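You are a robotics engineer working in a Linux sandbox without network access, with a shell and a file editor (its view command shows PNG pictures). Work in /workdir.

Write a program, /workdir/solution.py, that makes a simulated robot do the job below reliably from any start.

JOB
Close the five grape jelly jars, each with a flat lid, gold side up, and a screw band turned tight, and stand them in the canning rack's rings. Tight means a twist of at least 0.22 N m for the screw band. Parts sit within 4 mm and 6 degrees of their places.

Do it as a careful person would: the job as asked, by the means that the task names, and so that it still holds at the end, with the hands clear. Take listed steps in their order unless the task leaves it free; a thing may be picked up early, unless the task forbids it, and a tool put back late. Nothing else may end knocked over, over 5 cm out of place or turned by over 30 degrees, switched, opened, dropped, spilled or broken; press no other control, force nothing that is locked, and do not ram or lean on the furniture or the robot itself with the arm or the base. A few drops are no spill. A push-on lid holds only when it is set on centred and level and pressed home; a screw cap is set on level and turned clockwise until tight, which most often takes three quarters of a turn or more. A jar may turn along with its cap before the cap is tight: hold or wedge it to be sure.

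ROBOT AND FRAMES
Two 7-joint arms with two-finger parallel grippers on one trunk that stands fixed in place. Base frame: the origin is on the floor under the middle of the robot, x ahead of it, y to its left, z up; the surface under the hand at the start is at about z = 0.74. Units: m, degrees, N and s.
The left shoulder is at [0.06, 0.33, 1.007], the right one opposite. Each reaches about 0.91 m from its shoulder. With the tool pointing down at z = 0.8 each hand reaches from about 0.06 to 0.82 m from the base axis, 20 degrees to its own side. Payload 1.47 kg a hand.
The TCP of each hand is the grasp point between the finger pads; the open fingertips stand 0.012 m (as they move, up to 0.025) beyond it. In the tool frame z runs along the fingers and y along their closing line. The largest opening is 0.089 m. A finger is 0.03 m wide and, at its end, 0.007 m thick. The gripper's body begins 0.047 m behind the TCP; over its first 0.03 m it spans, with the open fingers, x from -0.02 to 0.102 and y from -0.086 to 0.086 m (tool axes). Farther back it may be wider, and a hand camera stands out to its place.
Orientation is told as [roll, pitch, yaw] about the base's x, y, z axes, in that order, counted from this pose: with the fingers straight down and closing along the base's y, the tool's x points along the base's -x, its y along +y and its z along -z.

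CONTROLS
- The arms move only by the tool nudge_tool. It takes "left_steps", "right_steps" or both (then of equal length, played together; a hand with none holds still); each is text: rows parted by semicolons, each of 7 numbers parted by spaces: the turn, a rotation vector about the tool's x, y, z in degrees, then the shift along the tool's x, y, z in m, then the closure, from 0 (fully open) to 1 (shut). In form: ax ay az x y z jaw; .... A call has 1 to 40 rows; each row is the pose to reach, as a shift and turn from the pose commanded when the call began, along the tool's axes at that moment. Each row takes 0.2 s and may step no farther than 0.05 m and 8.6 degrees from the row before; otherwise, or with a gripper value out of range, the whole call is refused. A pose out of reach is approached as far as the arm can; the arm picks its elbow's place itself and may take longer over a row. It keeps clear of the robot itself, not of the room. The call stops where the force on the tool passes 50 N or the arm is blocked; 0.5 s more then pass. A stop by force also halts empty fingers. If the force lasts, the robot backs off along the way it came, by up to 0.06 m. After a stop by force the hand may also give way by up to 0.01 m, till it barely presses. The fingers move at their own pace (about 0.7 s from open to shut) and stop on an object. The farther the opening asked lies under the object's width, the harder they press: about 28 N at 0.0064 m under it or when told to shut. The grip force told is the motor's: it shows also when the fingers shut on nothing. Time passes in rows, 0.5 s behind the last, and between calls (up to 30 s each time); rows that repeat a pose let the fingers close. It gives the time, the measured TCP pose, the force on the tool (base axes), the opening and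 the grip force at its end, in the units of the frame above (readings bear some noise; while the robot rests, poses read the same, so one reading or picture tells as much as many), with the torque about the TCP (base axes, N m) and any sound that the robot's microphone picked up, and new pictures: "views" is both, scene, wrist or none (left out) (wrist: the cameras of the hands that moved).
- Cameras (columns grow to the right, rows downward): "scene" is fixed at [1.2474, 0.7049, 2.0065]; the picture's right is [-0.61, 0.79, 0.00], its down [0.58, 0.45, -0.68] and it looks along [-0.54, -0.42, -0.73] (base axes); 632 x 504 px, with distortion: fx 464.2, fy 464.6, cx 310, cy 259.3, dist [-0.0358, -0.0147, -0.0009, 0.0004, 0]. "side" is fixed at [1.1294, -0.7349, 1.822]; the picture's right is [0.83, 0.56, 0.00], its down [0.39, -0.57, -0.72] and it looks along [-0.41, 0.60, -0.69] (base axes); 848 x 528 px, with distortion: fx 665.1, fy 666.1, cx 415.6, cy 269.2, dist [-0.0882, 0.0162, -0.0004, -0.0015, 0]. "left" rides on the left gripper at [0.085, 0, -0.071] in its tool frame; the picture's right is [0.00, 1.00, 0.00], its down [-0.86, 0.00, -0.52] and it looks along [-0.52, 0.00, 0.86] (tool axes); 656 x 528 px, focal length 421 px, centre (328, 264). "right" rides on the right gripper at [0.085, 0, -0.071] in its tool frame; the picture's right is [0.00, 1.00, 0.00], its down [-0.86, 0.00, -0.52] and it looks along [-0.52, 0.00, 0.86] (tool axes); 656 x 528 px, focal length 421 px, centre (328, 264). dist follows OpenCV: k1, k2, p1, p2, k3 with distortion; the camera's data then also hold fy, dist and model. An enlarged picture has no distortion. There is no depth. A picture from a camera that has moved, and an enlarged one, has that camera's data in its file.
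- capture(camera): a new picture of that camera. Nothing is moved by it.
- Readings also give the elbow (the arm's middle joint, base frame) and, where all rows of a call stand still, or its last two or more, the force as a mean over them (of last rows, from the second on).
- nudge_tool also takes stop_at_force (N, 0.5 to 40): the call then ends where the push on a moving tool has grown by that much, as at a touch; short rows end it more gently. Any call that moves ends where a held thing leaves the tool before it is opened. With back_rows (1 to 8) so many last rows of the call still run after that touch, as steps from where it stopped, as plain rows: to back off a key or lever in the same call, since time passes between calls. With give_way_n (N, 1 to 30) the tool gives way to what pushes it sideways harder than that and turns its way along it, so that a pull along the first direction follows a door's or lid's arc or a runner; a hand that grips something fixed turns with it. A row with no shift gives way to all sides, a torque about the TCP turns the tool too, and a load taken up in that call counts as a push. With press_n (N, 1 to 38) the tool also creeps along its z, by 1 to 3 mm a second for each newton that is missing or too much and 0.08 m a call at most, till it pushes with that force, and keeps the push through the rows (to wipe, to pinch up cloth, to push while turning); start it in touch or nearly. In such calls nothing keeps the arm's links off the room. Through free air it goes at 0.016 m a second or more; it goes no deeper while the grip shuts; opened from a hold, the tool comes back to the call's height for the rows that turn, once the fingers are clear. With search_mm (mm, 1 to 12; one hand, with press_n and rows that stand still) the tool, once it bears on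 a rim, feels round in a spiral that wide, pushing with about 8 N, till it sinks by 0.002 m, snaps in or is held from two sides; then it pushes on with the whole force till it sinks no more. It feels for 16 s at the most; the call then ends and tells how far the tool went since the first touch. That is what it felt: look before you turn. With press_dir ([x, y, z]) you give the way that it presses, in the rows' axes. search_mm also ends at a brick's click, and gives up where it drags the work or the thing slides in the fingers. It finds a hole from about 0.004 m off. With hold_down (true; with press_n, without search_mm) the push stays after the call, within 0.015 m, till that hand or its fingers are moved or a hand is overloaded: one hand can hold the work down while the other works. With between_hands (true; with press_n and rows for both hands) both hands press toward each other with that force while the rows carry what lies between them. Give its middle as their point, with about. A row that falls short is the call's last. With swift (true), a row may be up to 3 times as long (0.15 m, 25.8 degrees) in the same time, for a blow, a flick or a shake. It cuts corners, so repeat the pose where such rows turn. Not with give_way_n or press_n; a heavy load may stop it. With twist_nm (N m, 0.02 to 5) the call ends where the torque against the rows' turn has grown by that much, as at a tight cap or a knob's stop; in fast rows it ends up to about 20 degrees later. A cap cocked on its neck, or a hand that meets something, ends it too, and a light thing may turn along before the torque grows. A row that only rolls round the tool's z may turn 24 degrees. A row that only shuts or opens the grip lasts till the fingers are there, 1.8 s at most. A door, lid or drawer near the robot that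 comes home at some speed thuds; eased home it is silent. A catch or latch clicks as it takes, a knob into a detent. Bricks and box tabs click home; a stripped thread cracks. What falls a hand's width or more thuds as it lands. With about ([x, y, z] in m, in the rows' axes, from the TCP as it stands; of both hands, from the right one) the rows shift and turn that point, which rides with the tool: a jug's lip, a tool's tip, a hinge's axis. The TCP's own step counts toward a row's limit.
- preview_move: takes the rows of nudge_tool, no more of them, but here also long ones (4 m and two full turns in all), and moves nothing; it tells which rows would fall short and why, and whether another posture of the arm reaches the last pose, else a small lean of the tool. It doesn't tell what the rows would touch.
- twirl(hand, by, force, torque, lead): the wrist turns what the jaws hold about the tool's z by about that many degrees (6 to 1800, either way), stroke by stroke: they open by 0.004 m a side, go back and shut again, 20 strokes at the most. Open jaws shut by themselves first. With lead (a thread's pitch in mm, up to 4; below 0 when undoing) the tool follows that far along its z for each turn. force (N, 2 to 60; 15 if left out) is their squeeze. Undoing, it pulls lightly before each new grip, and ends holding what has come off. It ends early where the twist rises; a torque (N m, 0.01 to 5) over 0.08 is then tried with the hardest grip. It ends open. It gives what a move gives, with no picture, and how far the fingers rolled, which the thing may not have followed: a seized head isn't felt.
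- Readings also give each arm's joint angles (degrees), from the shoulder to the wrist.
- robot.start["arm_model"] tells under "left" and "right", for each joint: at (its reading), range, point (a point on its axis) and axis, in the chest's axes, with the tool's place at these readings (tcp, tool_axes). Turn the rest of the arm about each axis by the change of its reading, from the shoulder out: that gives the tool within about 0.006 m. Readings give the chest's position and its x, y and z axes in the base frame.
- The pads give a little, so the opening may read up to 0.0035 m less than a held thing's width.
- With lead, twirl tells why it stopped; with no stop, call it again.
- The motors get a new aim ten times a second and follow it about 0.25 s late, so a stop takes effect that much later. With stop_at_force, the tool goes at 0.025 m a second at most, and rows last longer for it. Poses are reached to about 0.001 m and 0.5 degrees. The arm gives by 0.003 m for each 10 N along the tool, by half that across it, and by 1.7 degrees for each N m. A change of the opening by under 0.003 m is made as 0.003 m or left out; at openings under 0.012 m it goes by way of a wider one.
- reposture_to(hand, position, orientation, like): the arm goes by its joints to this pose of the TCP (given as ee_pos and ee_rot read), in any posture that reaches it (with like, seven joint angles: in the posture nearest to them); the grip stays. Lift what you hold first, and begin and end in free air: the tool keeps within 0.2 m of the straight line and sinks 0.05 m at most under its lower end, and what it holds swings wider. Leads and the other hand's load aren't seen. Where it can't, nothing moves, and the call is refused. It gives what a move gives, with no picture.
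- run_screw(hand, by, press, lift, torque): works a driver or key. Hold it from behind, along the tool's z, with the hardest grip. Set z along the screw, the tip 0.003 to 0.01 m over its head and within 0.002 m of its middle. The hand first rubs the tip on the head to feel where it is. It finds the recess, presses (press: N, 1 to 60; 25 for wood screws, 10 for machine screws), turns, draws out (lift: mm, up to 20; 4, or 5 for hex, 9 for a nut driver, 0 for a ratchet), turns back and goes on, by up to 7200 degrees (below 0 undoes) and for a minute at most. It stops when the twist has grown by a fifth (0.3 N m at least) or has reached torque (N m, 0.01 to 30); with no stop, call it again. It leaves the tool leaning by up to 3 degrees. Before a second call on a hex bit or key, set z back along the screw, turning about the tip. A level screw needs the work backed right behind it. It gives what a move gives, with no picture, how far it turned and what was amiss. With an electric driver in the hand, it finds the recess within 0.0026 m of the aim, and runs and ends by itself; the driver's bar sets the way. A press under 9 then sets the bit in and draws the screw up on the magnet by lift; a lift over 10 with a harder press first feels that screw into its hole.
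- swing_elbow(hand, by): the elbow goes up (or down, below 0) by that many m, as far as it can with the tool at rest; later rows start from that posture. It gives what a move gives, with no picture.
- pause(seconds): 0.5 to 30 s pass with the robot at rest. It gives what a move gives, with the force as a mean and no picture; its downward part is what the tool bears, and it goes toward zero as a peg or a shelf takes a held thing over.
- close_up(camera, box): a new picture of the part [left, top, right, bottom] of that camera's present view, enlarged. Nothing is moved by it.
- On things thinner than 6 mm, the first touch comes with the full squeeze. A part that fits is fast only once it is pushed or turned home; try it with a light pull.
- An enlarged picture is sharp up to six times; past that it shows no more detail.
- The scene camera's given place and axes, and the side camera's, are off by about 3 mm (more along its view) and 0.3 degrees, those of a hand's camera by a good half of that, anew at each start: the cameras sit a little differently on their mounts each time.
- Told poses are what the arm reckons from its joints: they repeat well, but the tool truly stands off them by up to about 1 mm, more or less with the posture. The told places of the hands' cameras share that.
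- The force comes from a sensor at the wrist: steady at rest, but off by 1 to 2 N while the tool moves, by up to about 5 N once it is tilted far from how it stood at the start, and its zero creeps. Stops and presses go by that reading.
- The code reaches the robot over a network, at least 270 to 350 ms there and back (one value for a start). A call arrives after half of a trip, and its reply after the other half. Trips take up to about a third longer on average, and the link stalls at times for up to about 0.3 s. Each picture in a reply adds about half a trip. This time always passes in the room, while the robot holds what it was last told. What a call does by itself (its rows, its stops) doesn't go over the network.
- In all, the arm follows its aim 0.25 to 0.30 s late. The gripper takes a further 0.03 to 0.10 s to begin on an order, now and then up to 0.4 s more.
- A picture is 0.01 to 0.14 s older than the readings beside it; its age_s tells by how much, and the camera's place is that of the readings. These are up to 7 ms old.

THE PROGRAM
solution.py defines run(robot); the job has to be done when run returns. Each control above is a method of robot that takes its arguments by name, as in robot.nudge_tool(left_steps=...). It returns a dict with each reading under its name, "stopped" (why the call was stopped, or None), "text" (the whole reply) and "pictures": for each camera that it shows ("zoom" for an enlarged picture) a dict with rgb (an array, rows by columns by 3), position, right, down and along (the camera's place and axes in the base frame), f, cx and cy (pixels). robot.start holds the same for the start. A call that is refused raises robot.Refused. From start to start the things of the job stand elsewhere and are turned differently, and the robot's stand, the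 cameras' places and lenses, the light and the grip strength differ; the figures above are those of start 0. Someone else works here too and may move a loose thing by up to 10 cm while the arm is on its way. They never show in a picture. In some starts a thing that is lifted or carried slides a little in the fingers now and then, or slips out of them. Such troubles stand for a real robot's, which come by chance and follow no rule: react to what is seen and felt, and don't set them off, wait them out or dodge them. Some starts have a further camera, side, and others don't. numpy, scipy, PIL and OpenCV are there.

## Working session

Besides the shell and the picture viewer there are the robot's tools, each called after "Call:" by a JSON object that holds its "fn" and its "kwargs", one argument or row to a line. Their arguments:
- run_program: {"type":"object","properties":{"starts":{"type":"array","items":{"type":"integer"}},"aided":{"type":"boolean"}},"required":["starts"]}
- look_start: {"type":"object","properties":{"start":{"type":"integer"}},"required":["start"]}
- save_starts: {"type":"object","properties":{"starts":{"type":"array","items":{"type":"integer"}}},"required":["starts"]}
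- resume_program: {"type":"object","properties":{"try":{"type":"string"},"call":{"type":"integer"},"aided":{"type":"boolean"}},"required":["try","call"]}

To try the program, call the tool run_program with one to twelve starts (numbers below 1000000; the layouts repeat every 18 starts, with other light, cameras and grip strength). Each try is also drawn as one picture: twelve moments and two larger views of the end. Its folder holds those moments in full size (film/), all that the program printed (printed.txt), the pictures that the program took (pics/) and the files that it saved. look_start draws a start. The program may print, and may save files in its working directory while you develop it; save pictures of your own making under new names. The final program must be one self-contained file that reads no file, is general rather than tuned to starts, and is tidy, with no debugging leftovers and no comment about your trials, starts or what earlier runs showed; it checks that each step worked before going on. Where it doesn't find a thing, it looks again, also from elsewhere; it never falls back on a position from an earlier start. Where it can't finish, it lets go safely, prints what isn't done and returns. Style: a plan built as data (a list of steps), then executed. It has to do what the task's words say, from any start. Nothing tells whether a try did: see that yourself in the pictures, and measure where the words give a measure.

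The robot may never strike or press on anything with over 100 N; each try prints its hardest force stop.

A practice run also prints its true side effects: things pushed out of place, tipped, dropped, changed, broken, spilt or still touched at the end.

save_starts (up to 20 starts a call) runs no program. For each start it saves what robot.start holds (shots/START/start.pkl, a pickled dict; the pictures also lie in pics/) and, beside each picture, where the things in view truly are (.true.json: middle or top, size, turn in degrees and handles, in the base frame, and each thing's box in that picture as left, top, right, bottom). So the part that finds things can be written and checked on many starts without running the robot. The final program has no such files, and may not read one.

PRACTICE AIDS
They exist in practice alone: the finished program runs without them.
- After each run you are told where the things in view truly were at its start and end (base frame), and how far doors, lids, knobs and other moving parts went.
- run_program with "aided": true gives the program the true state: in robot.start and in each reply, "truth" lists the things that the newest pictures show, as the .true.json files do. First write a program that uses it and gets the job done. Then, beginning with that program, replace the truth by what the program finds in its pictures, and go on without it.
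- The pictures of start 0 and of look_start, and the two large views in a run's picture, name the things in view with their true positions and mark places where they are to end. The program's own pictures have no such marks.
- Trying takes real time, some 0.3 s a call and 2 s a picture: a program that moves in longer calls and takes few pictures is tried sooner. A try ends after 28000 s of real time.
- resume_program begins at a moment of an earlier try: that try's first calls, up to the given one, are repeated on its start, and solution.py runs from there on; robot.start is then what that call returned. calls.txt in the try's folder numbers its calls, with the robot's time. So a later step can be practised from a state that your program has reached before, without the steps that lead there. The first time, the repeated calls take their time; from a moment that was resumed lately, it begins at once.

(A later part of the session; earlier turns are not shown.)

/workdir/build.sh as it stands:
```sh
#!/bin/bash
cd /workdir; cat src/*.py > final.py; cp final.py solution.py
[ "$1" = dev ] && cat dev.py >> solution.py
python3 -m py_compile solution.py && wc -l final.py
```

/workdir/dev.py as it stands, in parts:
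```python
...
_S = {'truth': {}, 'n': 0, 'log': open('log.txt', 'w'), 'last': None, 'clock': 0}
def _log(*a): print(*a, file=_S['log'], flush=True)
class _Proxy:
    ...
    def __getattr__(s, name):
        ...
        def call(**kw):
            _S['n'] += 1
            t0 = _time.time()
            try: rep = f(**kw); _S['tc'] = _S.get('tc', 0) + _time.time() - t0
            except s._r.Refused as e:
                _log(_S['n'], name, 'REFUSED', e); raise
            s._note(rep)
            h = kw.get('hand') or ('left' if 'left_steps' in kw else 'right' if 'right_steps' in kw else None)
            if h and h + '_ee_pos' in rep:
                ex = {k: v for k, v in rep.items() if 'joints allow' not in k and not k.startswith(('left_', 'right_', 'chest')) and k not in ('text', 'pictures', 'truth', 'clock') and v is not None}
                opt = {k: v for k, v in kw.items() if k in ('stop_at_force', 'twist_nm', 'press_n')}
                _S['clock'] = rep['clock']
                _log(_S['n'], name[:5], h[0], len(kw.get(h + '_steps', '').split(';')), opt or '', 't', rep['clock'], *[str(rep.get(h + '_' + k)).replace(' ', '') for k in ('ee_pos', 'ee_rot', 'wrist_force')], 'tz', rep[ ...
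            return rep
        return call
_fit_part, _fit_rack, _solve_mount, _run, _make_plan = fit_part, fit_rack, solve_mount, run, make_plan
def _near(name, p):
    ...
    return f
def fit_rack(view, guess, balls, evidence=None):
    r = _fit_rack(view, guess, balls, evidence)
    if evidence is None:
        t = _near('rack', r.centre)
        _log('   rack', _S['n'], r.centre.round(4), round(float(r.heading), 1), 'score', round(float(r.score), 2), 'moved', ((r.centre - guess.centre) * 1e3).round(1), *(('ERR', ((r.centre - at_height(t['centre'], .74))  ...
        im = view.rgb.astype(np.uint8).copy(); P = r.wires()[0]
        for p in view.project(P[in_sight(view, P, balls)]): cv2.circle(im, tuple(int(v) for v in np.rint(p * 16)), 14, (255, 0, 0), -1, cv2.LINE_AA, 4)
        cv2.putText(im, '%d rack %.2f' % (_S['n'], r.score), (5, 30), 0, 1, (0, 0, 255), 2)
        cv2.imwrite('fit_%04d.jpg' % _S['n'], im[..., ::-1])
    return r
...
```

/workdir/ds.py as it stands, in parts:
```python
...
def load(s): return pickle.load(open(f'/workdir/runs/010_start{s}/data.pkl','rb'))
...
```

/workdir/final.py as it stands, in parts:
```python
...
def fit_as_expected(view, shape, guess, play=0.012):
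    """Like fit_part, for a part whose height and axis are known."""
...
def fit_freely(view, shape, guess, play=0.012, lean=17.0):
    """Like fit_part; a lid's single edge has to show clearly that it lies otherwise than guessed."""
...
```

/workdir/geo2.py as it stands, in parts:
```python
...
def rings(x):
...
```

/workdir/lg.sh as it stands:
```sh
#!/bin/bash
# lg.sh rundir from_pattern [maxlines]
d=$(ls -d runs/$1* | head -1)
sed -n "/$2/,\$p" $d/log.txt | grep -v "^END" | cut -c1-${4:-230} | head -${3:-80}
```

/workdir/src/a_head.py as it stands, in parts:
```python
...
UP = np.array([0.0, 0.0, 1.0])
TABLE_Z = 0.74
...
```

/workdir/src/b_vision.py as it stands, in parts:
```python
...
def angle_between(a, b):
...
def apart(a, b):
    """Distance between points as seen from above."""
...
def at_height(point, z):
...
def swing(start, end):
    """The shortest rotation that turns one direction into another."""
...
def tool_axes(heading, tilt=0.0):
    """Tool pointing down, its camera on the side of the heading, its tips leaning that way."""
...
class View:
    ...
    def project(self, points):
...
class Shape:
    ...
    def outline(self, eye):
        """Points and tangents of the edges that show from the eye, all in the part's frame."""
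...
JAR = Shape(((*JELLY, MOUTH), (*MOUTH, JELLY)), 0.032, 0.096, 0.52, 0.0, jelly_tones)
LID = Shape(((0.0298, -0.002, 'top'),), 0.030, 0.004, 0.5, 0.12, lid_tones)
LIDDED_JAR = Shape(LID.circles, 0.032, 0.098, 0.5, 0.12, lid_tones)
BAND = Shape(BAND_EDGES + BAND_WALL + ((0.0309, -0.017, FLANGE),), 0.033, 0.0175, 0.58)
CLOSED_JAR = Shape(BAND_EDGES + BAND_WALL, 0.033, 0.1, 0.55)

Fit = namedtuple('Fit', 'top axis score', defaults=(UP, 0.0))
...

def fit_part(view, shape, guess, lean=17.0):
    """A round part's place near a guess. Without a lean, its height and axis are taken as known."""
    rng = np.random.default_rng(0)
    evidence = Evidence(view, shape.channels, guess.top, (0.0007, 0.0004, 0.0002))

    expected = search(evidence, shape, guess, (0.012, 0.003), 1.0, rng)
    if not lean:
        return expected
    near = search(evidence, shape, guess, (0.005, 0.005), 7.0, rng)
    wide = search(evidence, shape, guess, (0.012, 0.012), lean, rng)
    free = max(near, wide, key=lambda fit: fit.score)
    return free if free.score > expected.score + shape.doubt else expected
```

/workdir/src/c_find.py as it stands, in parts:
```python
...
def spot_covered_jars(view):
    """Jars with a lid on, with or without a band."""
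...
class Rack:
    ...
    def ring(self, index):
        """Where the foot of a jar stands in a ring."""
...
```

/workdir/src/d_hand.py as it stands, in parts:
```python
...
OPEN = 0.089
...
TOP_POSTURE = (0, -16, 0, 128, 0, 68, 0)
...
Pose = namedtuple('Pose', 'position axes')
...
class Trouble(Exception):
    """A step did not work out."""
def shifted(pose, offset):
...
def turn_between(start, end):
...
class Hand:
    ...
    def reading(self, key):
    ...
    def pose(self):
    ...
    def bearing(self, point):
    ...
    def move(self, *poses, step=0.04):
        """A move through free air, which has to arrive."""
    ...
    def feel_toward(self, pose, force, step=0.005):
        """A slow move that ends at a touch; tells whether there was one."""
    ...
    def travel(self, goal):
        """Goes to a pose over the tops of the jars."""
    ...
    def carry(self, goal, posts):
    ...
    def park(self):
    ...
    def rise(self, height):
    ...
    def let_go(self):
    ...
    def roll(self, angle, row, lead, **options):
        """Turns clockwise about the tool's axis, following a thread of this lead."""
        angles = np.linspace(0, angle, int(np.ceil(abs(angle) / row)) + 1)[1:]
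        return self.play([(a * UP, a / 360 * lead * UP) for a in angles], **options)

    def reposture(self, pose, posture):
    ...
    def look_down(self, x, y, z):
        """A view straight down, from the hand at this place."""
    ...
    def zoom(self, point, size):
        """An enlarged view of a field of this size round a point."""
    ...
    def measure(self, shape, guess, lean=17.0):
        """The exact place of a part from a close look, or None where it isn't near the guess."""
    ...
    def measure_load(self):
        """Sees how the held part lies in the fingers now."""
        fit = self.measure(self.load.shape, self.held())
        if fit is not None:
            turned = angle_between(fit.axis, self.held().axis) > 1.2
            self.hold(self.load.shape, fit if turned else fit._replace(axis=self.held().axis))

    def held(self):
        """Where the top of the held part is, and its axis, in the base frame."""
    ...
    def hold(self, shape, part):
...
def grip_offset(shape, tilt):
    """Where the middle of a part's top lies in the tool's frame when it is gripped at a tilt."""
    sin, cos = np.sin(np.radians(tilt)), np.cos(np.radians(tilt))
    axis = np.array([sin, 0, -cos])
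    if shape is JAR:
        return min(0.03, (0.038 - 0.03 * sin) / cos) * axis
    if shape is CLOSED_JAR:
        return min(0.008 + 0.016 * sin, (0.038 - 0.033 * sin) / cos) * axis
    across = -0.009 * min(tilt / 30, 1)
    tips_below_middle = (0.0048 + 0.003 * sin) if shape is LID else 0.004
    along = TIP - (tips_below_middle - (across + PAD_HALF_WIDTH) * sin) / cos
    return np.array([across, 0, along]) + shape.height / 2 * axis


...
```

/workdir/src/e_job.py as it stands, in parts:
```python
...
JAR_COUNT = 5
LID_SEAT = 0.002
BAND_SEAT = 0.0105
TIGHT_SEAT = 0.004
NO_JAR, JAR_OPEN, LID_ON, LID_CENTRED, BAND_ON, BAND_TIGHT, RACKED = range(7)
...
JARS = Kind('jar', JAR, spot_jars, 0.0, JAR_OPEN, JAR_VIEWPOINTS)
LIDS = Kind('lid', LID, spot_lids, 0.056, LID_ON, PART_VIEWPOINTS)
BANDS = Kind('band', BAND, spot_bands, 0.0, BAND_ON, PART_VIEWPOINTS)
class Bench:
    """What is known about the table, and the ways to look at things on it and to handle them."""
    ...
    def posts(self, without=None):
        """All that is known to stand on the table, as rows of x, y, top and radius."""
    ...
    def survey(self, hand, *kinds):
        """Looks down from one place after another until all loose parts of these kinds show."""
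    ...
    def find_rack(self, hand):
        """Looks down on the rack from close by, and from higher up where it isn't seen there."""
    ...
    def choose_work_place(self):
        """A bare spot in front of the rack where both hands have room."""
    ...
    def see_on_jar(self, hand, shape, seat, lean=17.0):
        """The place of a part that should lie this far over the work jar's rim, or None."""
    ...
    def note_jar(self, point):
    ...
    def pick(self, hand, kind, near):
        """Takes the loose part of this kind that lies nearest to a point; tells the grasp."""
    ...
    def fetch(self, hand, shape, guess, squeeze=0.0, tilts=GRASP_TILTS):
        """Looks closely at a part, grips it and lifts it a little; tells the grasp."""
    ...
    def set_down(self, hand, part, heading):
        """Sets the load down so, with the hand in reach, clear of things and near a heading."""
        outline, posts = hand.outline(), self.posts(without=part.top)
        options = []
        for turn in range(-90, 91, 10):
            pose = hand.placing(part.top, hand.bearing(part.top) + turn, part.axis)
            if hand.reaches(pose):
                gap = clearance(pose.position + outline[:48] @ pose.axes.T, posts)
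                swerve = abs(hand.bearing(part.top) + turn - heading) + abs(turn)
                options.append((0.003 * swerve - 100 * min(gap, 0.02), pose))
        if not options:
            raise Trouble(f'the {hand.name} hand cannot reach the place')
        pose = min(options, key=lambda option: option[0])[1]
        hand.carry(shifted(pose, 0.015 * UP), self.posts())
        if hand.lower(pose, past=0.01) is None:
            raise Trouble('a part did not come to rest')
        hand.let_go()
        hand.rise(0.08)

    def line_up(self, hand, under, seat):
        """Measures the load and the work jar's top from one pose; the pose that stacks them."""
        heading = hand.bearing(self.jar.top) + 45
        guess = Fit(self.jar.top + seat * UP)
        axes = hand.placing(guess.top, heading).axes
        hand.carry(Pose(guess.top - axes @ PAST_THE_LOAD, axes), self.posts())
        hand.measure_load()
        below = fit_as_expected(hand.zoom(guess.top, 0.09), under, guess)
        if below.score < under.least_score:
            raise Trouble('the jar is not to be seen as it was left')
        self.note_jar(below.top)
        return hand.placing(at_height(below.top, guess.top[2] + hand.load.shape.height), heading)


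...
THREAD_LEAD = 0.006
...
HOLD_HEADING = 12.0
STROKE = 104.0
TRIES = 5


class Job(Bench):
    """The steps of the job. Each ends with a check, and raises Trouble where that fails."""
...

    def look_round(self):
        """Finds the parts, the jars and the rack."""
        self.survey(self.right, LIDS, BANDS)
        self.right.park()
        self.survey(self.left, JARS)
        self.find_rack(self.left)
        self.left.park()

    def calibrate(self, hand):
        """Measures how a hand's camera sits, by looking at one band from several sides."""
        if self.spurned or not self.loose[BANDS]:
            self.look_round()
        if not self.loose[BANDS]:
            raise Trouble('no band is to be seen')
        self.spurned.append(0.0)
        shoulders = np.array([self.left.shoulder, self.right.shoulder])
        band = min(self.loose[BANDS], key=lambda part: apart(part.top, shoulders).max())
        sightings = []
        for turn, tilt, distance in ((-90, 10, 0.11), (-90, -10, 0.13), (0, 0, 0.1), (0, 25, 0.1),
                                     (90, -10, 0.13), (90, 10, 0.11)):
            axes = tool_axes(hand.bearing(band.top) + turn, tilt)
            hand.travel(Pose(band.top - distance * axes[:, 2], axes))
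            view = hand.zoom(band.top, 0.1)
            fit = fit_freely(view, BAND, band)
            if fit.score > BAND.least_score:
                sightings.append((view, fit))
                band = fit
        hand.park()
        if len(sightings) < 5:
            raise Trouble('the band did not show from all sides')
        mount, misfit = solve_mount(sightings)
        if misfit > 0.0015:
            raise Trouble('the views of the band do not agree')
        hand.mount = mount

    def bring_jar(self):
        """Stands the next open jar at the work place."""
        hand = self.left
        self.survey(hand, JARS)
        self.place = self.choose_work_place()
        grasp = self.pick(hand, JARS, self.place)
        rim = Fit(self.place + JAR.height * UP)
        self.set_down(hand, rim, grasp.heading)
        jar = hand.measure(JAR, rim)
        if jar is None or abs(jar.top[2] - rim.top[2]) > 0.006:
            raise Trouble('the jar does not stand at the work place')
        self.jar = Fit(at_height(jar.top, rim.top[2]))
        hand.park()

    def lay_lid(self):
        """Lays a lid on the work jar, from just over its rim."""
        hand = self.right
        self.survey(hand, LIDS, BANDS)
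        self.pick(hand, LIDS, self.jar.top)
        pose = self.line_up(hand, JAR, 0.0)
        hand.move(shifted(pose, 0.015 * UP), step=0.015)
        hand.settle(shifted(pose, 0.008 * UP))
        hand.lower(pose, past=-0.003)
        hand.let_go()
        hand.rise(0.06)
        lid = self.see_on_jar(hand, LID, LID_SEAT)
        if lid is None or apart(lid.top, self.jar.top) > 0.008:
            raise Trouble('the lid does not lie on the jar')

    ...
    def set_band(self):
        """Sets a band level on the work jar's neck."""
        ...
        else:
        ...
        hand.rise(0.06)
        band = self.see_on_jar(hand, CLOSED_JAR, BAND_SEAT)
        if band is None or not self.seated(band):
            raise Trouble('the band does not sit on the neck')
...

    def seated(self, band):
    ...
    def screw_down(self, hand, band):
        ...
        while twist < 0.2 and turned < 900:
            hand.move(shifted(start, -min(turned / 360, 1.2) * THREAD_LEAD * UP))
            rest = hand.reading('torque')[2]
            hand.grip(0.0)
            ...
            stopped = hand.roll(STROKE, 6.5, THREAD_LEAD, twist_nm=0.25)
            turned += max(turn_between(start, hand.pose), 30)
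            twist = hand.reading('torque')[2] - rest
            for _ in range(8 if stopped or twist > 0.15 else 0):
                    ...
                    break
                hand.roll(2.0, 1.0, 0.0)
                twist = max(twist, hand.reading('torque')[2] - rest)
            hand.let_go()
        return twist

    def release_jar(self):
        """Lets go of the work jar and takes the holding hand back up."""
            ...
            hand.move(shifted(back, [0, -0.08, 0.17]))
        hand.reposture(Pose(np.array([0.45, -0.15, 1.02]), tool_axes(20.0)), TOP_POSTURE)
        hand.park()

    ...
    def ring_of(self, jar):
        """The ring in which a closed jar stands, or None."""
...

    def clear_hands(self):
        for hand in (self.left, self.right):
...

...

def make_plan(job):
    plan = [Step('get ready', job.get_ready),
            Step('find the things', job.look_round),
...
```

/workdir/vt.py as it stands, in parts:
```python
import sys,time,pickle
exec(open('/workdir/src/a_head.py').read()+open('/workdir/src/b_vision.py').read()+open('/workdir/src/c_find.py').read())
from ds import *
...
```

View /workdir/v/a.png

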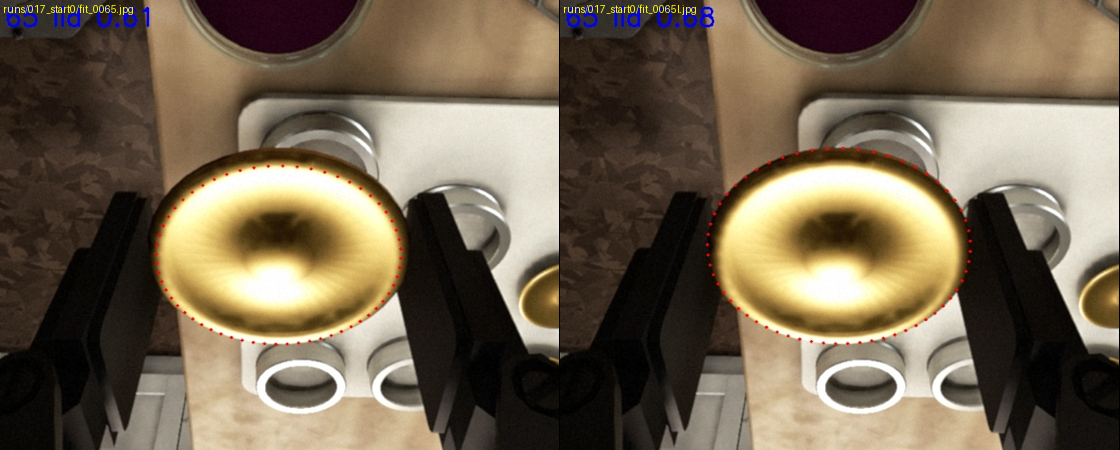

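```bash
cd /workdir && python3 - <<'E'
p='/workdir/src/b_vision.py'; s=open(p).read()
s=s.replace("BAND_WALL, 0.033, 0.1, 0.55)","BAND_WALL, 0.033, 0.1, 0.58)")
open(p,'w').write(s)

p='/workdir/src/d_hand.py'; s=open(p).read()
s=s.replace("    if shape is JAR:\n        return min(0.03,","    if shape in (JAR, LIDDED_JAR):\n        return min(0.03,")
s=s.replace('''        fit = self.measure(self.load.shape, self.held())
        if fit is not None:
            turned = angle_between(fit.axis, self.held().axis) > 1.2
            self.hold(self.load.shape, fit if turned else fit._replace(axis=self.held().axis))
''','''        before = self.held()
        fit = self.measure(self.load.shape, before)
        if fit is not None:
            turned = angle_between(fit.axis, before.axis) > 1.0
            self.hold(self.load.shape, fit if turned else fit._replace(axis=before.axis))
''')
s=s.replace('''        angles = np.linspace(0, angle, int(np.ceil(abs(angle) / row)) + 1)[1:]
''','''        angles = np.linspace(0, angle, int(abs(angle) / row) + 2)[1:]
''')
open(p,'w').write(s)

p='/workdir/src/e_job.py'; s=open(p).read()
s=s.replace("fit_as_expected(hand.zoom(guess.top, 0.09), under, guess)","fit_part(hand.zoom(guess.top, 0.09), under, guess, lean=0)")
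s=s.replace("fit_freely(view, BAND, band)","fit_part(view, BAND, band)")
s=s.replace('''        if self.spurned or not self.loose[BANDS]:
            self.look_round()
        if not self.loose[BANDS]:
            raise Trouble('no band is to be seen')
        self.spurned.append(0.0)
''','''        if not self.loose[BANDS]:
            self.find_parts()
''')
old=s[s.index("    def look_round(self):"):s.index("    def calibrate(")]
s=s.replace(old,'''    def find_parts(self):
        self.survey(self.right, LIDS, BANDS)
        self.right.park()
        if not self.loose[BANDS]:
            raise Trouble('no band is to be seen')

    def find_jars_and_rack(self):
        self.survey(self.left, JARS)
        self.find_rack(self.left)
        self.left.park()

''')
s=s.replace('''        self.place = self.choose_work_place()
        grasp''','''        if self.place is None or all(apart(jar.top, self.place) > 0.1 for jar in self.loose[JARS]):
            self.place = self.choose_work_place()
        grasp''')
s=s.replace('''        self.survey(hand, LIDS, BANDS)
        self.pick(hand, BANDS, self.jar.top)''','''        if not self.loose[BANDS]:
            self.survey(hand, LIDS, BANDS)
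        self.pick(hand, BANDS, self.jar.top)''')
s=s.replace('''        self.see_on_jar(hand, CLOSED_JAR, BAND_SEAT)
        if hand.feel_toward(pose, force=8):''','''        guess = Fit(self.jar.top + BAND_SEAT * UP)
        band = fit_part(hand.zoom(guess.top, 0.1), CLOSED_JAR, guess, lean=7)
        if band.score < 0.42 or apart(band.top, guess.top) > 0.006:
            raise Trouble('the jar is not to be seen as it was left')
        if hand.feel_toward(pose, force=8):''')
s=s.replace('''            hand.move(shifted(start, -min(turned / 360, 1.2) * THREAD_LEAD * UP))
''','''            hand.move(shifted(start, -min(turned / 360, 1.2) * THREAD_LEAD * UP))
''')
s=s.replace('''            turned += max(turn_between(start, hand.pose), 30)
''','''            stroke = turn_between(start, hand.pose)
            turned += max(stroke, 30)
''')
s=s.replace('''                hand.roll(2.0, 1.0, 0.0)
                twist = max(twist, hand.reading('torque')[2] - rest)
            hand.let_go()
''','''                hand.roll(1.9, 1.0, 0.0)
                twist = max(twist, hand.reading('torque')[2] - rest)
            hand.let_go()
            if twist < 0.2:
                hand.roll(-stroke, 22.0, 0.0)
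''')
s=s.replace("        hand.reposture(Pose(np.array([0.45, -0.15, 1.02]), tool_axes(20.0)), TOP_POSTURE)\n        hand.park()","        hand.reposture(Pose(np.array([0.43, -0.3, 1.02]), tool_axes(10.0)), TOP_POSTURE)")
old=s[s.index("    def clear_hands(self):"):]
new='''    def check_rack(self):
        """Makes sure from above that five closed jars stand in the circle of the rings."""
        for offset in ((-0.085, 0.0), (-0.13, 0.04), (-0.05, -0.04)):
            view = self.left.look_down(*(self.rack.centre[:2] + offset), 1.12)
            tops = np.reshape([jar.top for jar in spot_covered_jars(view)], (-1, 3))
            if len(tops) == JAR_COUNT and np.ptp(apart(tops, tops.mean(axis=0))) < 0.01:
                return
        raise Trouble('not all jars show in the rack')

    def clear_hands(self):
        """Puts back what a hand still holds, and takes both hands up and aside."""
        for hand in (self.left, self.right):
            if hand.load:
                self.put_back(hand)
            hand.let_go()
            if hand.sideways:
                self.release_jar()
            hand.park()

    # After a setback

    def put_back(self, hand):
        """Takes a load back to where it lay, or failing that sets it down where the hand is."""
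        try:
            home = self.homes[hand.load.shape]
            self.set_down(hand, home, hand.bearing(home.top))
        except Trouble:
            if hand.load:
                hand.feel_toward(Pose(at_height(hand.pose.position, TABLE_Z), hand.pose.axes), 3)

    def recover(self):
        """Frees the hands, and finds out anew where things are and how far the work jar is."""
        self.clear_hands()
        self.loose[LIDS], self.loose[BANDS] = [], []
        if self.jar is None:
            return
        self.find_rack(self.left)
        shape, part = self.find_work_jar(self.left)
        self.left.park()
        if shape is CLOSED_JAR and self.stage == BAND_TIGHT:
            self.jar = Fit(part.top - TIGHT_SEAT * part.axis, part.axis)
            if self.ring_of(part) is not None:
                self.filled.append(self.ring_of(part))
                self.jar, self.stage = None, NO_JAR
        elif shape is CLOSED_JAR:
            self.note_jar(part.top)
            self.stage = BAND_ON
            if not self.seated(part) or apart(part.top, self.place) > 0.015:
                self.take_band_off(part)
        elif shape is LIDDED_JAR:
            self.stage = LID_ON
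            if apart(part.top, self.place) > 0.015:
                self.return_jar(part)
        else:
            self.jar, self.stage = None, NO_JAR

    def find_work_jar(self, hand):
        """What the top of the work jar looks like now, and its place; for an open one, nothing."""
        found = self.recognise(hand, self.jar.top)
        if found:
            return found
        racked = [self.rack.ring(index) for index in self.filled]
        for offset in ((-0.05, 0.0), (0.08, 0.03), (-0.02, -0.12), (-0.02, 0.14)):
            view = hand.look_down(*(self.place[:2] + offset), 1.17)
            for jar in spot_covered_jars(view):
                if all(apart(jar.top, ring) > 0.02 for ring in racked):
                    found = found or self.recognise(hand, jar.top - BAND_SEAT / 2 * UP)
            if found:
                return found
        if self.stage == BAND_TIGHT:
            raise Trouble('the closed jar is not to be seen standing')
        return JAR, None

    def recognise(self, hand, rim):
        """The shape and the place of the top of a jar with its rim about there, or None."""
        hand.opening = OPEN
        hand.travel(Pose(rim + 0.075 * UP, tool_axes(hand.bearing(rim), 10)))
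        view = hand.zoom(rim, 0.11)
        for shape, seat in ((CLOSED_JAR, BAND_SEAT), (LIDDED_JAR, LID_SEAT), (JAR, 0.0)):
            fit = fit_part(view, shape, Fit(rim + seat * UP), lean=30)
            if fit.score > shape.least_score + 0.03:
                return shape, fit
        return None

    def take_band_off(self, band):
        """Lays the loose band of the work jar back where it came from."""
        home = self.homes[BAND]
        self.fetch(self.right, BAND, band)
        self.homes[BAND] = home
        self.right.rise(0.01)
        self.put_back(self.right)
        self.stage = LID_ON
        self.recover()

    def return_jar(self, lid):
        """Brings the work jar with its lid back to the work place."""
        self.jar = Fit(lid.top)
        grasp = self.fetch(self.left, LIDDED_JAR, lid)
        self.jar = Fit(self.place + JAR.height * UP)
        self.set_down(self.left, Fit(self.place + LIDDED_JAR.height * UP), grasp.heading)
        self.recover()


# -------------------------------------------------------------------------------------- plan

TRIES = 6

Step = namedtuple('Step', 'title action jar stage', defaults=(None, None))


def make_plan(job):
    """The steps in their order; those on a jar name the stage that they bring it to."""
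    plan = [Step('get ready', job.get_ready),
            Step('find the lids and bands', job.find_parts),
            Step('find the jars and the rack', job.find_jars_and_rack),
            Step('calibrate the right camera', lambda: job.calibrate(job.right)),
            Step('calibrate the left camera', lambda: job.calibrate(job.left))]
    for jar in range(1, JAR_COUNT + 1):
        plan += [Step(f'bring jar {jar} to the work place', job.bring_jar, jar, JAR_OPEN),
                 Step(f'lay a lid on jar {jar}', job.lay_lid, jar, LID_ON),
                 Step(f'centre the lid of jar {jar}', job.centre_lid, jar, LID_CENTRED),
                 Step(f'set a band on jar {jar}', job.set_band, jar, BAND_ON),
                 Step(f'tighten the band of jar {jar}', job.tighten_band, jar, BAND_TIGHT),
                 Step(f'stand jar {jar} in the rack', job.rack_jar, jar, RACKED)]
    return plan + [Step('check the rack', job.check_rack),
                   Step('take the hands clear', job.clear_hands)]


def run(robot):
    job = Job(robot)
    plan = make_plan(job)
    finished, setbacks, upset = set(), Counter(), False

    def still_to_do():
        reached = (len(job.filled) + 1, job.stage)
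        return [step for step in plan
                if ((step.jar, step.stage) > reached if step.jar else step.title not in finished)]

    while (steps := still_to_do()) and setbacks[steps[0].title] < TRIES:
        step = steps[0]
        try:
            if upset:
                job.recover()
                upset = False
                continue
            step.action()
            finished.add(step.title)
            job.stage = (step.stage or NO_JAR) % RACKED
            job.spurned = []
        except (Trouble, robot.Refused) as trouble:
            print(f'Setback at "{step.title}": {trouble}')
            setbacks[step.title] += 1
            upset = True
    if steps:
        try:
            job.clear_hands()
        except (Trouble, robot.Refused) as trouble:
            print(f'The hands could not be taken clear: {trouble}')
        print('Not done:', '; '.join(step.title for step in steps))
    else:
        print('All five jars are closed tight and stand in the rack.')
'''
s=s.replace(old,new).replace("STROKE = 104.0\nTRIES = 5\n","STROKE = 104.0\n")
s=s.replace("        hand.carry(shifted(pose, 0.015 * UP), self.posts())","        hand.carry(shifted(pose, 0.015 * UP), posts)")
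open(p,'w').write(s)

p='/workdir/dev.py'; s=open(p).read()
old=s[s.index("def fit_part("):s.index("def fit_rack(")]
new='''def fit_part(view, shape, guess, lean=17.0):
    f = _fit_part(view, shape, guess, lean)
    name = 'jar' if shape is JAR else 'lid' if shape in (LID, LIDDED_JAR) else 'band'
    h = {'jar': .048, 'lid': .002, 'band': .0085}[name]; c = f.top - h * f.axis; t = _near(name, c)
    _log('   fit' if lean else '   lvl', _S['n'], name, f.top.round(4), 'tilt', angle_between(f.axis, UP).round(1), 'score', round(float(f.score), 2), 'moved', ((f.top - guess.top) * 1e3).round(1), *(('ERR', ((c - t['centre']) * 1e3).round(1), t['tilt']) if t else ()))
    im = view.rgb.astype(np.uint8).copy(); T = swing(UP, f.axis); P, _ = shape.outline((view.origin - f.top) @ T)
    for p in view.project(f.top + P @ T.T): cv2.circle(im, tuple(int(v) for v in np.rint(np.clip(p, -999, 1999) * 16)), 20, (255, 0, 0), -1, cv2.LINE_AA, 4)
    cv2.putText(im, '%d %s %.2f' % (_S['n'], name, f.score), (5, 50), 0, 1, (0, 255, 255), 2)
    cv2.imwrite('fit_%04d.jpg' % _S['n'], im[..., ::-1])
    return f
'''
s=s.replace(old,new)
s=s.replace("ex or '')\n","'r%.0f' % (_time.time() - t0), {k[-12:]: str(v)[:110] for k, v in ex.items()} or '')\n")
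s=s.replace("def make_plan(job):\n","_survey = Bench.survey\ndef _sv(s, hand, *k):\n    _survey(s, hand, *k); _log('   survey', _S['n'], *[(x.name, [tuple((p.top[:2] * 1e3).round().astype(int)) for p in s.loose[x]]) for x in k])\nBench.survey = _sv\n_rec = Job.recover\ndef _rc(s):\n    _log('== RECOVER call', _S['n'], 'stage', s.stage); _rec(s); _log('   recovered stage', s.stage, s.jar)\nJob.recover = _rc\ndef make_plan(job):\n")
open(p,'w').write(s)
E
./build.sh dev; python3 -c "import solution" ; rm -f log.txt
```

```text
1416 final.py
```

Call:
{"fn": "run_program", "kwargs": {
  "starts": [9,13,6,8],
  "aided": true
}}

```text
start 9: the program ran to its end; ended at 1415 s after 662 calls; force stops 0; side effects: none; picture: runs/018_start9/film.png
truly, at the start (base frame, m): canning rack middle [0.716, 0.23, 0.771], turned -89.0 degrees; grape jelly jar middle [0.578, 0.616, 0.796], turned -105.0 degrees; flat lid middle [0.72, 0.045, 0.758], turned -90.0 degrees; grape jelly jar middle [0.562, 0.441, 0.796], turned 165.0 degrees; flat lid middle [0.72, -0.045, 0.758], turned -90.0 degrees; grape jelly jar middle [0.654, 0.535, 0.796], turned -91.0 degrees; flat lid middle [0.72, -0.135, 0.758], turned -90.0 degrees; grape jelly jar middle [0.872, 0.603, 0.788], turned 57.0 degrees; flat lid middle [0.801, 0.0, 0.758], turned -90.0 degrees; grape jelly jar middle [0.746, 0.513, 0.796], turned -2.0 degrees; flat lid middle [0.801, -0.09, 0.758], turned -90.0 degrees; screw band middle [0.547, 0.091, 0.755], turned 9.0 degrees; screw band middle [0.558, -0.045, 0.757], turned -90.0 degrees; screw band middle [0.558, -0.135, 0.757], turned -90.0 degrees; screw band middle [0.638, 0.0, 0.757], turned -90.0 degrees; screw band middle [0.638, -0.09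, 0.757], turned -90.0 degrees
truly, at the end (base frame, m): canning rack middle [0.716, 0.23, 0.771], turned -89.0 degrees; grape jelly jar middle [0.654, 0.272, 0.793], turned -140.0 degrees; flat lid middle [0.793, 0.231, 0.841], turned -48.0 degrees; grape jelly jar middle [0.792, 0.23, 0.793], turned 175.0 degrees; flat lid middle [0.737, 0.302, 0.841], turned -51.0 degrees; grape jelly jar middle [0.737, 0.302, 0.793], turned -173.0 degrees; flat lid middle [0.654, 0.273, 0.841], turned -2.0 degrees; grape jelly jar middle [0.657, 0.184, 0.793], turned -16.0 degrees; flat lid middle [0.742, 0.158, 0.841], turned 48.0 degrees; grape jelly jar middle [0.741, 0.158, 0.793], turned 26.0 degrees; flat lid middle [0.657, 0.184, 0.841], turned -51.0 degrees; screw band middle [0.792, 0.23, 0.836], turned 38.0 degrees; screw band middle [0.741, 0.158, 0.836], turned 121.0 degrees; screw band middle [0.657, 0.184, 0.836], turned -58.0 degrees; screw band middle [0.737, 0.302, 0.836], turned -92.0 degrees; screw band middle [0.654, 0.272, 0.836], turned -10.0 degrees
All five jars are closed tight and stand in the rack.
calls 662 clock 1414.6 real 3226

start 13: the program ran to its end; ended at 583 s after 282 calls; force stops 0; side effects: none; picture: runs/018_start13/film.png
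truly, at the start (base frame, m): canning rack middle [0.733, 0.235, 0.771], turned -9.0 degrees; grape jelly jar middle [0.54, 0.62, 0.796], turned -114.0 degrees; flat lid middle [0.67, 0.045, 0.758], turned -90.0 degrees; grape jelly jar middle [0.524, 0.439, 0.796], turned 58.0 degrees; flat lid middle [0.67, -0.045, 0.758], turned -90.0 degrees; grape jelly jar middle [0.603, 0.528, 0.796], turned -100.0 degrees; flat lid middle [0.67, -0.135, 0.758], turned -90.0 degrees; grape jelly jar middle [0.727, 0.588, 0.796], turned 167.0 degrees; flat lid middle [0.751, 0.0, 0.758], turned -90.0 degrees; grape jelly jar middle [0.689, 0.462, 0.796], turned 135.0 degrees; flat lid middle [0.751, -0.09, 0.758], turned -90.0 degrees; screw band middle [0.53, 0.11, 0.753], turned 93.0 degrees; screw band middle [0.508, -0.045, 0.757], turned -90.0 degrees; screw band middle [0.517, -0.183, 0.755], turned -113.0 degrees; screw band middle [0.588, 0.0, 0.757], turned -90.0 degrees; screw band middle [0.588, -0.09, 0.757], turned -90.0 degrees
truly, at the end (base frame, m): canning rack middle [0.733, 0.235, 0.771], turned -9.0 degrees; grape jelly jar middle [0.54, 0.62, 0.796], turned -114.0 degrees; flat lid middle [0.437, 0.089, 0.742], turned -110.0 degrees; grape jelly jar middle [0.487, 0.2, 0.788], turned 28.0 degrees; flat lid middle [0.67, -0.045, 0.758], turned -90.0 degrees; grape jelly jar middle [0.603, 0.528, 0.796], turned -100.0 degrees; flat lid middle [0.67, -0.135, 0.758], turned -90.0 degrees; grape jelly jar middle [0.727, 0.588, 0.796], turned 167.0 degrees; flat lid middle [0.751, 0.0, 0.758], turned -90.0 degrees; grape jelly jar middle [0.689, 0.462, 0.796], turned 135.0 degrees; flat lid middle [0.751, -0.09, 0.758], turned -90.0 degrees; screw band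 middle [0.53, 0.111, 0.753], turned 95.0 degrees; screw band middle [0.508, -0.045, 0.757], turned -90.0 degrees; screw band middle [0.517, -0.183, 0.755], turned -113.0 degrees; screw band middle [0.588, 0.0, 0.757], turned -90.0 degrees; screw band middle [0.588, -0.09, 0.757], turned -90.0 degrees
Setback at "lay a lid on jar 1": the fingers did not close on the part
Setback at "lay a lid on jar 1": the fingers did not close on the part
Setback at "lay a lid on jar 1": the fingers did not close on the part
Setback at "lay a lid on jar 1": something slipped out of the right hand
Setback at "lay a lid on jar 1": something slipped out of the right hand
Setback at "lay a lid on jar 1": the fingers came down on something
Not done: lay a lid on jar 1; centre the lid of jar 1; set a band on jar 1; tighten the band of jar 1; stand jar 1 in the rack; bring jar 2 to the work place; lay a lid on jar 2; centre the lid of jar 2; set a band on jar 2; tighten the band of jar 2; stand jar 2 in the rack; bring jar 3 to the work place; lay a lid on jar 3; centre the lid of jar 3; set a band on jar 3; tighten the band of jar 3; stand jar 3 in the rack; bring jar 4 to the work place; lay a lid on jar 4; centre the lid of jar 4; set a band on jar 4; tighten the band of jar 4; stand jar 4 in the rack; bring jar 5 to the work place; lay a lid on jar 5; centre the lid of jar 5; set a band on jar 5; tighten the band of jar 5; stand jar 5 in the rack; check the rack; take the hands clear
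calls 282 clock 582.5 real 894

start 6: the program ran to its end; ended at 1406 s after 663 calls; force stops 0; side effects: none; picture: runs/018_start6/film.png
truly, at the start (base frame, m): canning rack middle [0.627, 0.188, 0.771], turned -91.0 degrees; grape jelly jar middle [0.458, 0.497, 0.796], turned -15.0 degrees; flat lid middle [0.62, -0.005, 0.758], turned -90.0 degrees; grape jelly jar middle [0.496, 0.371, 0.796], turned -111.0 degrees; flat lid middle [0.62, -0.095, 0.758], turned -90.0 degrees; grape jelly jar middle [0.56, 0.47, 0.796], turned -90.0 degrees; flat lid middle [0.62, -0.185, 0.758], turned -90.0 degrees; grape jelly jar middle [0.699, 0.574, 0.793], turned -52.0 degrees; flat lid middle [0.701, -0.05, 0.758], turned -90.0 degrees; grape jelly jar middle [0.642, 0.379, 0.796], turned -102.0 degrees; flat lid middle [0.701, -0.14, 0.758], turned -90.0 degrees; screw band middle [0.458, -0.005, 0.757], turned -90.0 degrees; screw band middle [0.458, -0.095, 0.757], turned -90.0 degrees; screw band middle [0.458, -0.185, 0.757], turned -90.0 degrees; screw band middle [0.538, -0.05, 0.757], turned -90.0 degrees; screw band middle [0.538, -0.14, 0.757], turned -90.0 degrees
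truly, at the end (base frame, m): canning rack middle [0.67, 0.158, 0.771], turned -91.0 degrees; grape jelly jar middle [0.608, 0.203, 0.793], turned -50.0 degrees; flat lid middle [0.746, 0.157, 0.841], turned -45.0 degrees; grape jelly jar middle [0.746, 0.156, 0.793], turned -130.0 degrees; flat lid middle [0.693, 0.23, 0.841], turned -32.0 degrees; grape jelly jar middle [0.692, 0.086, 0.793], turned 162.0 degrees; flat lid middle [0.608, 0.203, 0.841], turned 4.0 degrees; grape jelly jar middle [0.608, 0.115, 0.793], turned -123.0 degrees; flat lid middle [0.692, 0.086, 0.841], turned -105.0 degrees; grape jelly jar middle [0.693, 0.23, 0.793], turned -167.0 degrees; flat lid middle [0.609, 0.115, 0.841], turned -37.0 degrees; screw band middle [0.746, 0.156, 0.836], turned 65.0 degrees; screw band middle [0.692, 0.086, 0.836], turned -15.0 degrees; screw band middle [0.608, 0.115, 0.836], turned -44.0 degrees; screw band middle [0.693, 0.23, 0.836], turned -83.0 degrees; screw band middle [0.608, 0.203, 0.836], turned -7.0 degrees
All five jars are closed tight and stand in the rack.
calls 663 clock 1405.2 real 3182

start 8: the program ran to its end; ended at 1444 s after 661 calls; force stops 0; side effects: none; picture: runs/018_start8/film.png
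truly, at the start (base frame, m): canning rack middle [0.593, 0.098, 0.771], turned -89.0 degrees; grape jelly jar middle [0.458, 0.424, 0.796], turned -135.0 degrees; flat lid middle [0.62, -0.105, 0.758], turned -90.0 degrees; grape jelly jar middle [0.475, 0.302, 0.796], turned 42.0 degrees; flat lid middle [0.62, -0.195, 0.758], turned -90.0 degrees; grape jelly jar middle [0.574, 0.375, 0.796], turned -92.0 degrees; flat lid middle [0.62, -0.285, 0.758], turned -90.0 degrees; grape jelly jar middle [0.654, 0.474, 0.796], turned -96.0 degrees; flat lid middle [0.701, -0.15, 0.758], turned -90.0 degrees; grape jelly jar middle [0.649, 0.292, 0.796], turned -100.0 degrees; flat lid middle [0.701, -0.24, 0.758], turned -90.0 degrees; screw band middle [0.458, -0.105, 0.757], turned -90.0 degrees; screw band middle [0.458, -0.195, 0.757], turned -90.0 degrees; screw band middle [0.458, -0.285, 0.757], turned -90.0 degrees; screw band middle [0.538, -0.15, 0.757], turned -90.0 degrees; screw band middle [0.542, -0.307, 0.757], turned -6.0 degrees
truly, at the end (base frame, m): canning rack middle [0.593, 0.098, 0.771], turned -89.0 degrees; grape jelly jar middle [0.534, 0.051, 0.793], turned -179.0 degrees; flat lid middle [0.669, 0.099, 0.841], turned -53.0 degrees; grape jelly jar middle [0.669, 0.099, 0.793], turned 26.0 degrees; flat lid middle [0.618, 0.027, 0.841], turned 0.0 degrees; grape jelly jar middle [0.618, 0.027, 0.793], turned 174.0 degrees; flat lid middle [0.532, 0.141, 0.841], turned 80.0 degrees; grape jelly jar middle [0.533, 0.141, 0.793], turned -54.0 degrees; flat lid middle [0.615, 0.169, 0.841], turned -70.0 degrees; grape jelly jar middle [0.615, 0.169, 0.793], turned -153.0 degrees; flat lid middle [0.533, 0.051, 0.841], turned -9.0 degrees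; screw band middle [0.669, 0.099, 0.836], turned 57.0 degrees; screw band middle [0.615, 0.169, 0.836], turned -88.0 degrees; screw band middle [0.534, 0.051, 0.836], turned -13.0 degrees; screw band middle [0.618, 0.027, 0.836], turned -81.0 degrees; screw band middle [0.533, 0.141, 0.836], turned 165.0 degrees
All five jars are closed tight and stand in the rack.
calls 661 clock 1443.0 real 3215
```

```bash
cd /workdir; for s in 9 13 6 8; do echo start $s; ls -l --time-style=+%H:%M runs/018_start$s/fit_001*.jpg runs/018_start$s/log.txt | awk '{print $6}' | tr '\n' ' '; echo; done; ./lg.sh 018_start13 "== lay a lid on jar 1" 16 170; grep -B9 "TROUBLE" runs/018_start13/log.txt | tail -42 | cut -c1-150
```

```text
start 9
02:49 02:49 02:49 02:49 03:42 
start 13
02:49 02:49 02:49 02:49 03:03 
start 6
02:49 02:49 02:49 02:49 03:42 
start 8
02:49 02:49 02:49 02:49 03:42 
== lay a lid on jar 1 call 55 real 152 in calls 130
56 repos r 1  t 140.6 [0.5394,-0.1407,1.1701] [0.1,30.9,180.0] [1.0,0.5,0.8] tz -0.02 w 0.0889 0.1 [1,-14,22,109,-8,56,27] r2 
   survey 57 ('lid', [(669, -135), (749, -90), (669, -46), (749, -1), (669, 44)]) ('band', [(517, -183), (586, -91), (506, -46), (587, -1), (530, 105)])
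58 nudge r 17  t 146.8 [0.6699,0.0456,0.821] [0.1,10.2,-118.4] [0.0,-0.5,0.3] tz 0.02 w 0.0889 0.0 [17,55,23,65,-16,55,-24] r6 
   fit 59 lid [0.6699 0.0441 0.7593] tilt 0.9 score 0.79 moved [ 0.9  0.1 -0.7] ERR [-0.1 -0.9 -0.7] 0
60 nudge r 3  t 149.4 [0.6707,0.044,0.7939] [0.0,10.0,-118.4] [-0.2,-0.5,0.0] tz 0.02 w 0.0741 0.0 [17,57,22,65,-16,52,-24] r2 
61 nudge r 5 {'stop_at_force': 6} t 151.4 [0.6692,0.0442,0.7733] [-0.1,10.0,-118.3] [0.2,-0.4,0.2] tz 0.03 w 0.0741 0.2 [17,59,22,66,-17,50,-24] r2 
62 nudge r 1  t 152.7 [0.6693,0.0443,0.7744] [0.0,10.0,-118.3] [-0.1,-0.4,0.1] tz 0.03 w 0.0589 5.0 [17,59,22,66,-17,50,-24] r2 
!!!! TROUBLE 62 the fingers did not close on the part
== RECOVER call 62 stage 1
63 nudge l 1  t 154.2 [0.4201,0.4302,1.0199] [0.0,10.1,180.0] [-0.6,0.0,-0.1] tz 0.0 w 0.0889 0.1 [-3,-29,-12,137,-4,61,-12] r5 
64 repos l 1  t 155.4 [0.4201,0.4302,1.0199] [0.0,10.1,180.0] [-0.5,0.1,0.1] tz 0.0 w 0.0889 0.1 [-3,-29,-12,137,-4,61,-12] r4 
65 nudge r 1  t 156.7 [0.6693,0.0443,0.7745] [0.0,10.0,-118.3] [0.0,-0.4,0.2] tz 0.02 w 0.0726 0.0 [17,59,22,66,-17,50,-24] r3 
66 nudge r 11  t 159.9 [0.6693,0.0443,0.969] [-0.1,10.0,-118.3] [0.0,-0.6,-0.2] tz 0.02 w 0.0726 0.1 [19,50,23,48,-13,76,-26] r3 
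67 repos r 1  t 162.8 [0.4197,-0.4299,1.0199] [-0.3,10.0,179.9] [0.0,-0.1,0.2] tz 0.02 w 0.0726 0.0 [-3,-29,-12,137,-3,61,-13] r3 
68 repos l 1  t 165.0 [0.6741,0.2363,0.99] [0.0,30.7,179.8] [-0.4,0.3,-0.4] tz -0.05 w 0.0889 0.1 [-27,13,38,112,-25,29,27] r2 
139 nudge r 1  t 299.1 [0.4201,-0.4298,1.0201] [0.0,9.9,179.9] [0.3,-0.2,0.2] tz 0.01 w 0.0889 0.1 [-4,-29,-11,137,-4,61,-12] r1 
140 repos r 1  t 301.8 [0.5399,-0.1414,1.17] [0.1,30.7,180.0] [0.8,0.5,0.8] tz -0.01 w 0.0889 0.1 [0,-14,23,109,-8,56,26] r3 
   survey 141 ('lid', [(669, -135), (749, -90), (669, -45), (749, -1), (670, 43)]) ('band', [(518, -183), (586, -91), (506, -46), (587, 0), (530, 105)
142 nudge r 16  t 307.1 [0.672,0.0438,0.8201] [-0.1,10.1,-148.4] [0.3,-0.1,0.3] tz 0.01 w 0.0889 0.0 [17,54,23,67,-22,53,10] r6 
   fit 143 lid [0.6706 0.0438 0.7599] tilt 0.3 score 0.78 moved [ 0.6  0.8 -0.1] ERR [-0.4 -1.2 -0.1] 0
144 nudge r 16  t 313.2 [0.6708,0.0449,0.795] [0.3,9.9,-88.8] [-0.3,-0.8,0.2] tz 0.01 w 0.0741 0.1 [12,64,35,56,-25,62,-52] r10 
145 nudge r 6 {'stop_at_force': 6} t 315.3 [0.6701,0.0438,0.7757] [0.3,9.9,-88.3] [-0.3,-1.0,-0.1] tz 0.0 w 0.0741 0.0 [12,65,34,57,-26,60,-53] r4 
146 nudge r 1  t 321.3 [0.6701,0.0438,0.7761] [-0.1,10.3,-88.3] [-0.5,-0.9,0.7] tz 0.0 w 0.0597 5.7 [12,66,34,57,-25,60,-53] r23 
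!!!! TROUBLE 146 the fingers did not close on the part
--
181 nudge r 1  t 388.9 [0.4199,-0.4295,1.0203] [0.0,9.8,-180.0] [0.3,-0.1,0.1] tz 0.02 w 0.0889 0.0 [-4,-29,-11,137,-3,62,-13] r2 
182 repos r 1  t 391.6 [0.5398,-0.1414,1.1693] [0.0,30.9,179.8] [1.1,0.6,0.5] tz -0.03 w 0.0889 0.0 [0,-15,23,109,-7,56,26] r4 
   survey 183 ('lid', [(669, -135), (749, -91), (669, -46), (749, -1), (670, 43)]) ('band', [(518, -183), (586, -91), (507, -47), (587, -1), (530, 105
184 nudge r 16  t 397.5 [0.6704,0.0444,0.8218] [0.0,10.2,-148.4] [0.3,-0.4,0.3] tz 0.03 w 0.0889 0.0 [17,54,23,68,-23,53,11] r7 
   fit 185 lid [0.6704 0.0439 0.7595] tilt 0.3 score 0.77 moved [ 0.4  0.9 -0.5] ERR [-0.6 -1.1 -0.5] 0
186 nudge r 16  t 402.7 [0.6705,0.0442,0.7933] [0.1,9.8,-88.3] [0.1,-0.6,0.3] tz 0.02 w 0.0737 0.1 [11,65,36,56,-27,62,-52] r7 
187 nudge r 5 {'stop_at_force': 6} t 404.6 [0.6705,0.0441,0.7745] [-0.3,10.2,-88.9] [-0.1,-0.9,0.1] tz 0.01 w 0.0737 0.1 [11,66,36,56,-27,60,-52] r2 
188 nudge r 1  t 406.0 [0.6704,0.0441,0.7746] [-0.3,10.2,-88.9] [-0.3,-1.0,0.3] tz 0.01 w 0.0597 6.7 [11,66,36,56,-27,60,-52] r4 
189 nudge r 3  t 407.5 [0.67,0.0441,0.7901] [-0.3,10.2,-88.9] [-0.1,-0.9,0.0] tz 0.01 w 0.0597 5.8 [11,65,36,56,-26,62,-52] r5 
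!!!! TROUBLE 189 something slipped out of the right hand
--
225 repos r 1  t 475.4 [0.5401,-0.1394,1.1704] [0.2,30.9,-179.8] [1.0,0.3,0.6] tz 0.0 w 0.0889 0.0 [-1,-14,24,109,-8,56,26] r2 
   survey 226 ('lid', [(669, -135), (749, -91), (669, -46), (749, -1), (668, 44)]) ('band', [(517, -183), (588, -92), (506, -46), (587, -1), (530, 105
227 nudge r 17  t 480.8 [0.6689,0.0436,0.8202] [0.0,10.1,-118.5] [0.1,-0.6,0.0] tz 0.03 w 0.0889 0.0 [16,55,24,66,-17,54,-24] r7 
   fit 228 lid [0.6692 0.0439 0.7592] tilt 0.9 score 0.79 moved [ 1.2 -0.1 -0.8] ERR [ 0.2 -1.1 -0.8] 0
229 nudge r 3  t 483.4 [0.6691,0.0448,0.7944] [0.0,10.2,-118.4] [0.0,-0.7,0.3] tz 0.04 w 0.0737 0.2 [16,57,23,66,-18,52,-24] r3 
230 nudge r 6 {'stop_at_force': 6} t 485.6 [0.6694,0.0433,0.7744] [0.0,9.7,-118.4] [-0.2,-0.7,0.2] tz 0.03 w 0.0737 0.1 [16,59,23,66,-18,51,-24] r3 
231 nudge r 1  t 487.0 [0.6695,0.0435,0.7739] [0.0,9.7,-118.5] [0.1,-0.6,0.1] tz 0.03 w 0.0589 6.4 [16,59,23,66,-18,51,-24] r3 
232 nudge r 3  t 488.5 [0.6695,0.0438,0.7887] [0.0,9.8,-118.4] [0.0,-0.7,-0.1] tz 0.02 w 0.0589 6.1 [16,58,23,65,-18,52,-24] r4 
233 nudge r 17  t 492.9 [0.4935,0.1408,0.902] [0.0,9.8,-84.0] [-0.2,-0.7,0.1] tz 0.01 w 0.0589 6.0 [16,38,39,86,-18,58,-40] r10 
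!!!! TROUBLE 233 something slipped out of the right hand
--
== lay a lid on jar 1 call 267 real 837 in calls 788
268 nudge r 1  t 556.1 [0.4202,-0.4303,1.0205] [0.0,10.1,180.0] [0.1,0.1,-0.1] tz 0.01 w 0.0889 0.1 [-3,-29,-12,137,-4,61,-12] r2 
269 repos r 1  t 558.8 [0.5399,-0.1415,1.1692] [0.3,31.0,-179.8] [1.0,0.5,0.3] tz -0.01 w 0.0889 0.0 [1,-14,22,109,-8,56,26] r2 
271 repos r 1  t 561.6 [0.5594,-0.001,1.1696] [-0.1,31.1,179.8] [0.9,0.9,0.8] tz -0.04 w 0.0889 0.0 [36,6,4,87,-22,64,46] r3 
   survey 272 ('lid', [(669, -135), (749, -91), (669, -46), (749, -1), (442, 87)]) ('band', [(518, -183), (586, -91), (506, -46), (587, -1), (530, 106
273 nudge r 16  t 567.6 [0.442,0.0866,0.8202] [0.0,0.0,-152.4] [-0.4,-0.2,0.1] tz 0.01 w 0.0889 0.0 [37,29,12,104,-8,48,25] r5 
   fit 274 lid [0.4391 0.0885 0.748 ] tilt 1.8 score 0.51 moved [ -2.9   1.5 -12. ] ERR [ 2.1 -0.5  4. ] 0
275 nudge r 4  t 570.4 [0.4393,0.0892,0.7801] [0.1,-0.1,-152.0] [-0.3,-0.3,-0.1] tz 0.02 w 0.0741 0.0 [38,33,11,105,-9,43,26] r2 
276 nudge r 5 {'stop_at_force': 6} t 572.4 [0.4383,0.0893,0.7653] [0.2,-0.1,-152.0] [-1.1,-0.1,1.1] tz 0.0 w 0.0741 0.2 [38,34,11,105,-9,41,26] r7 {'s
!!!! TROUBLE 276 the fingers came down on something
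```

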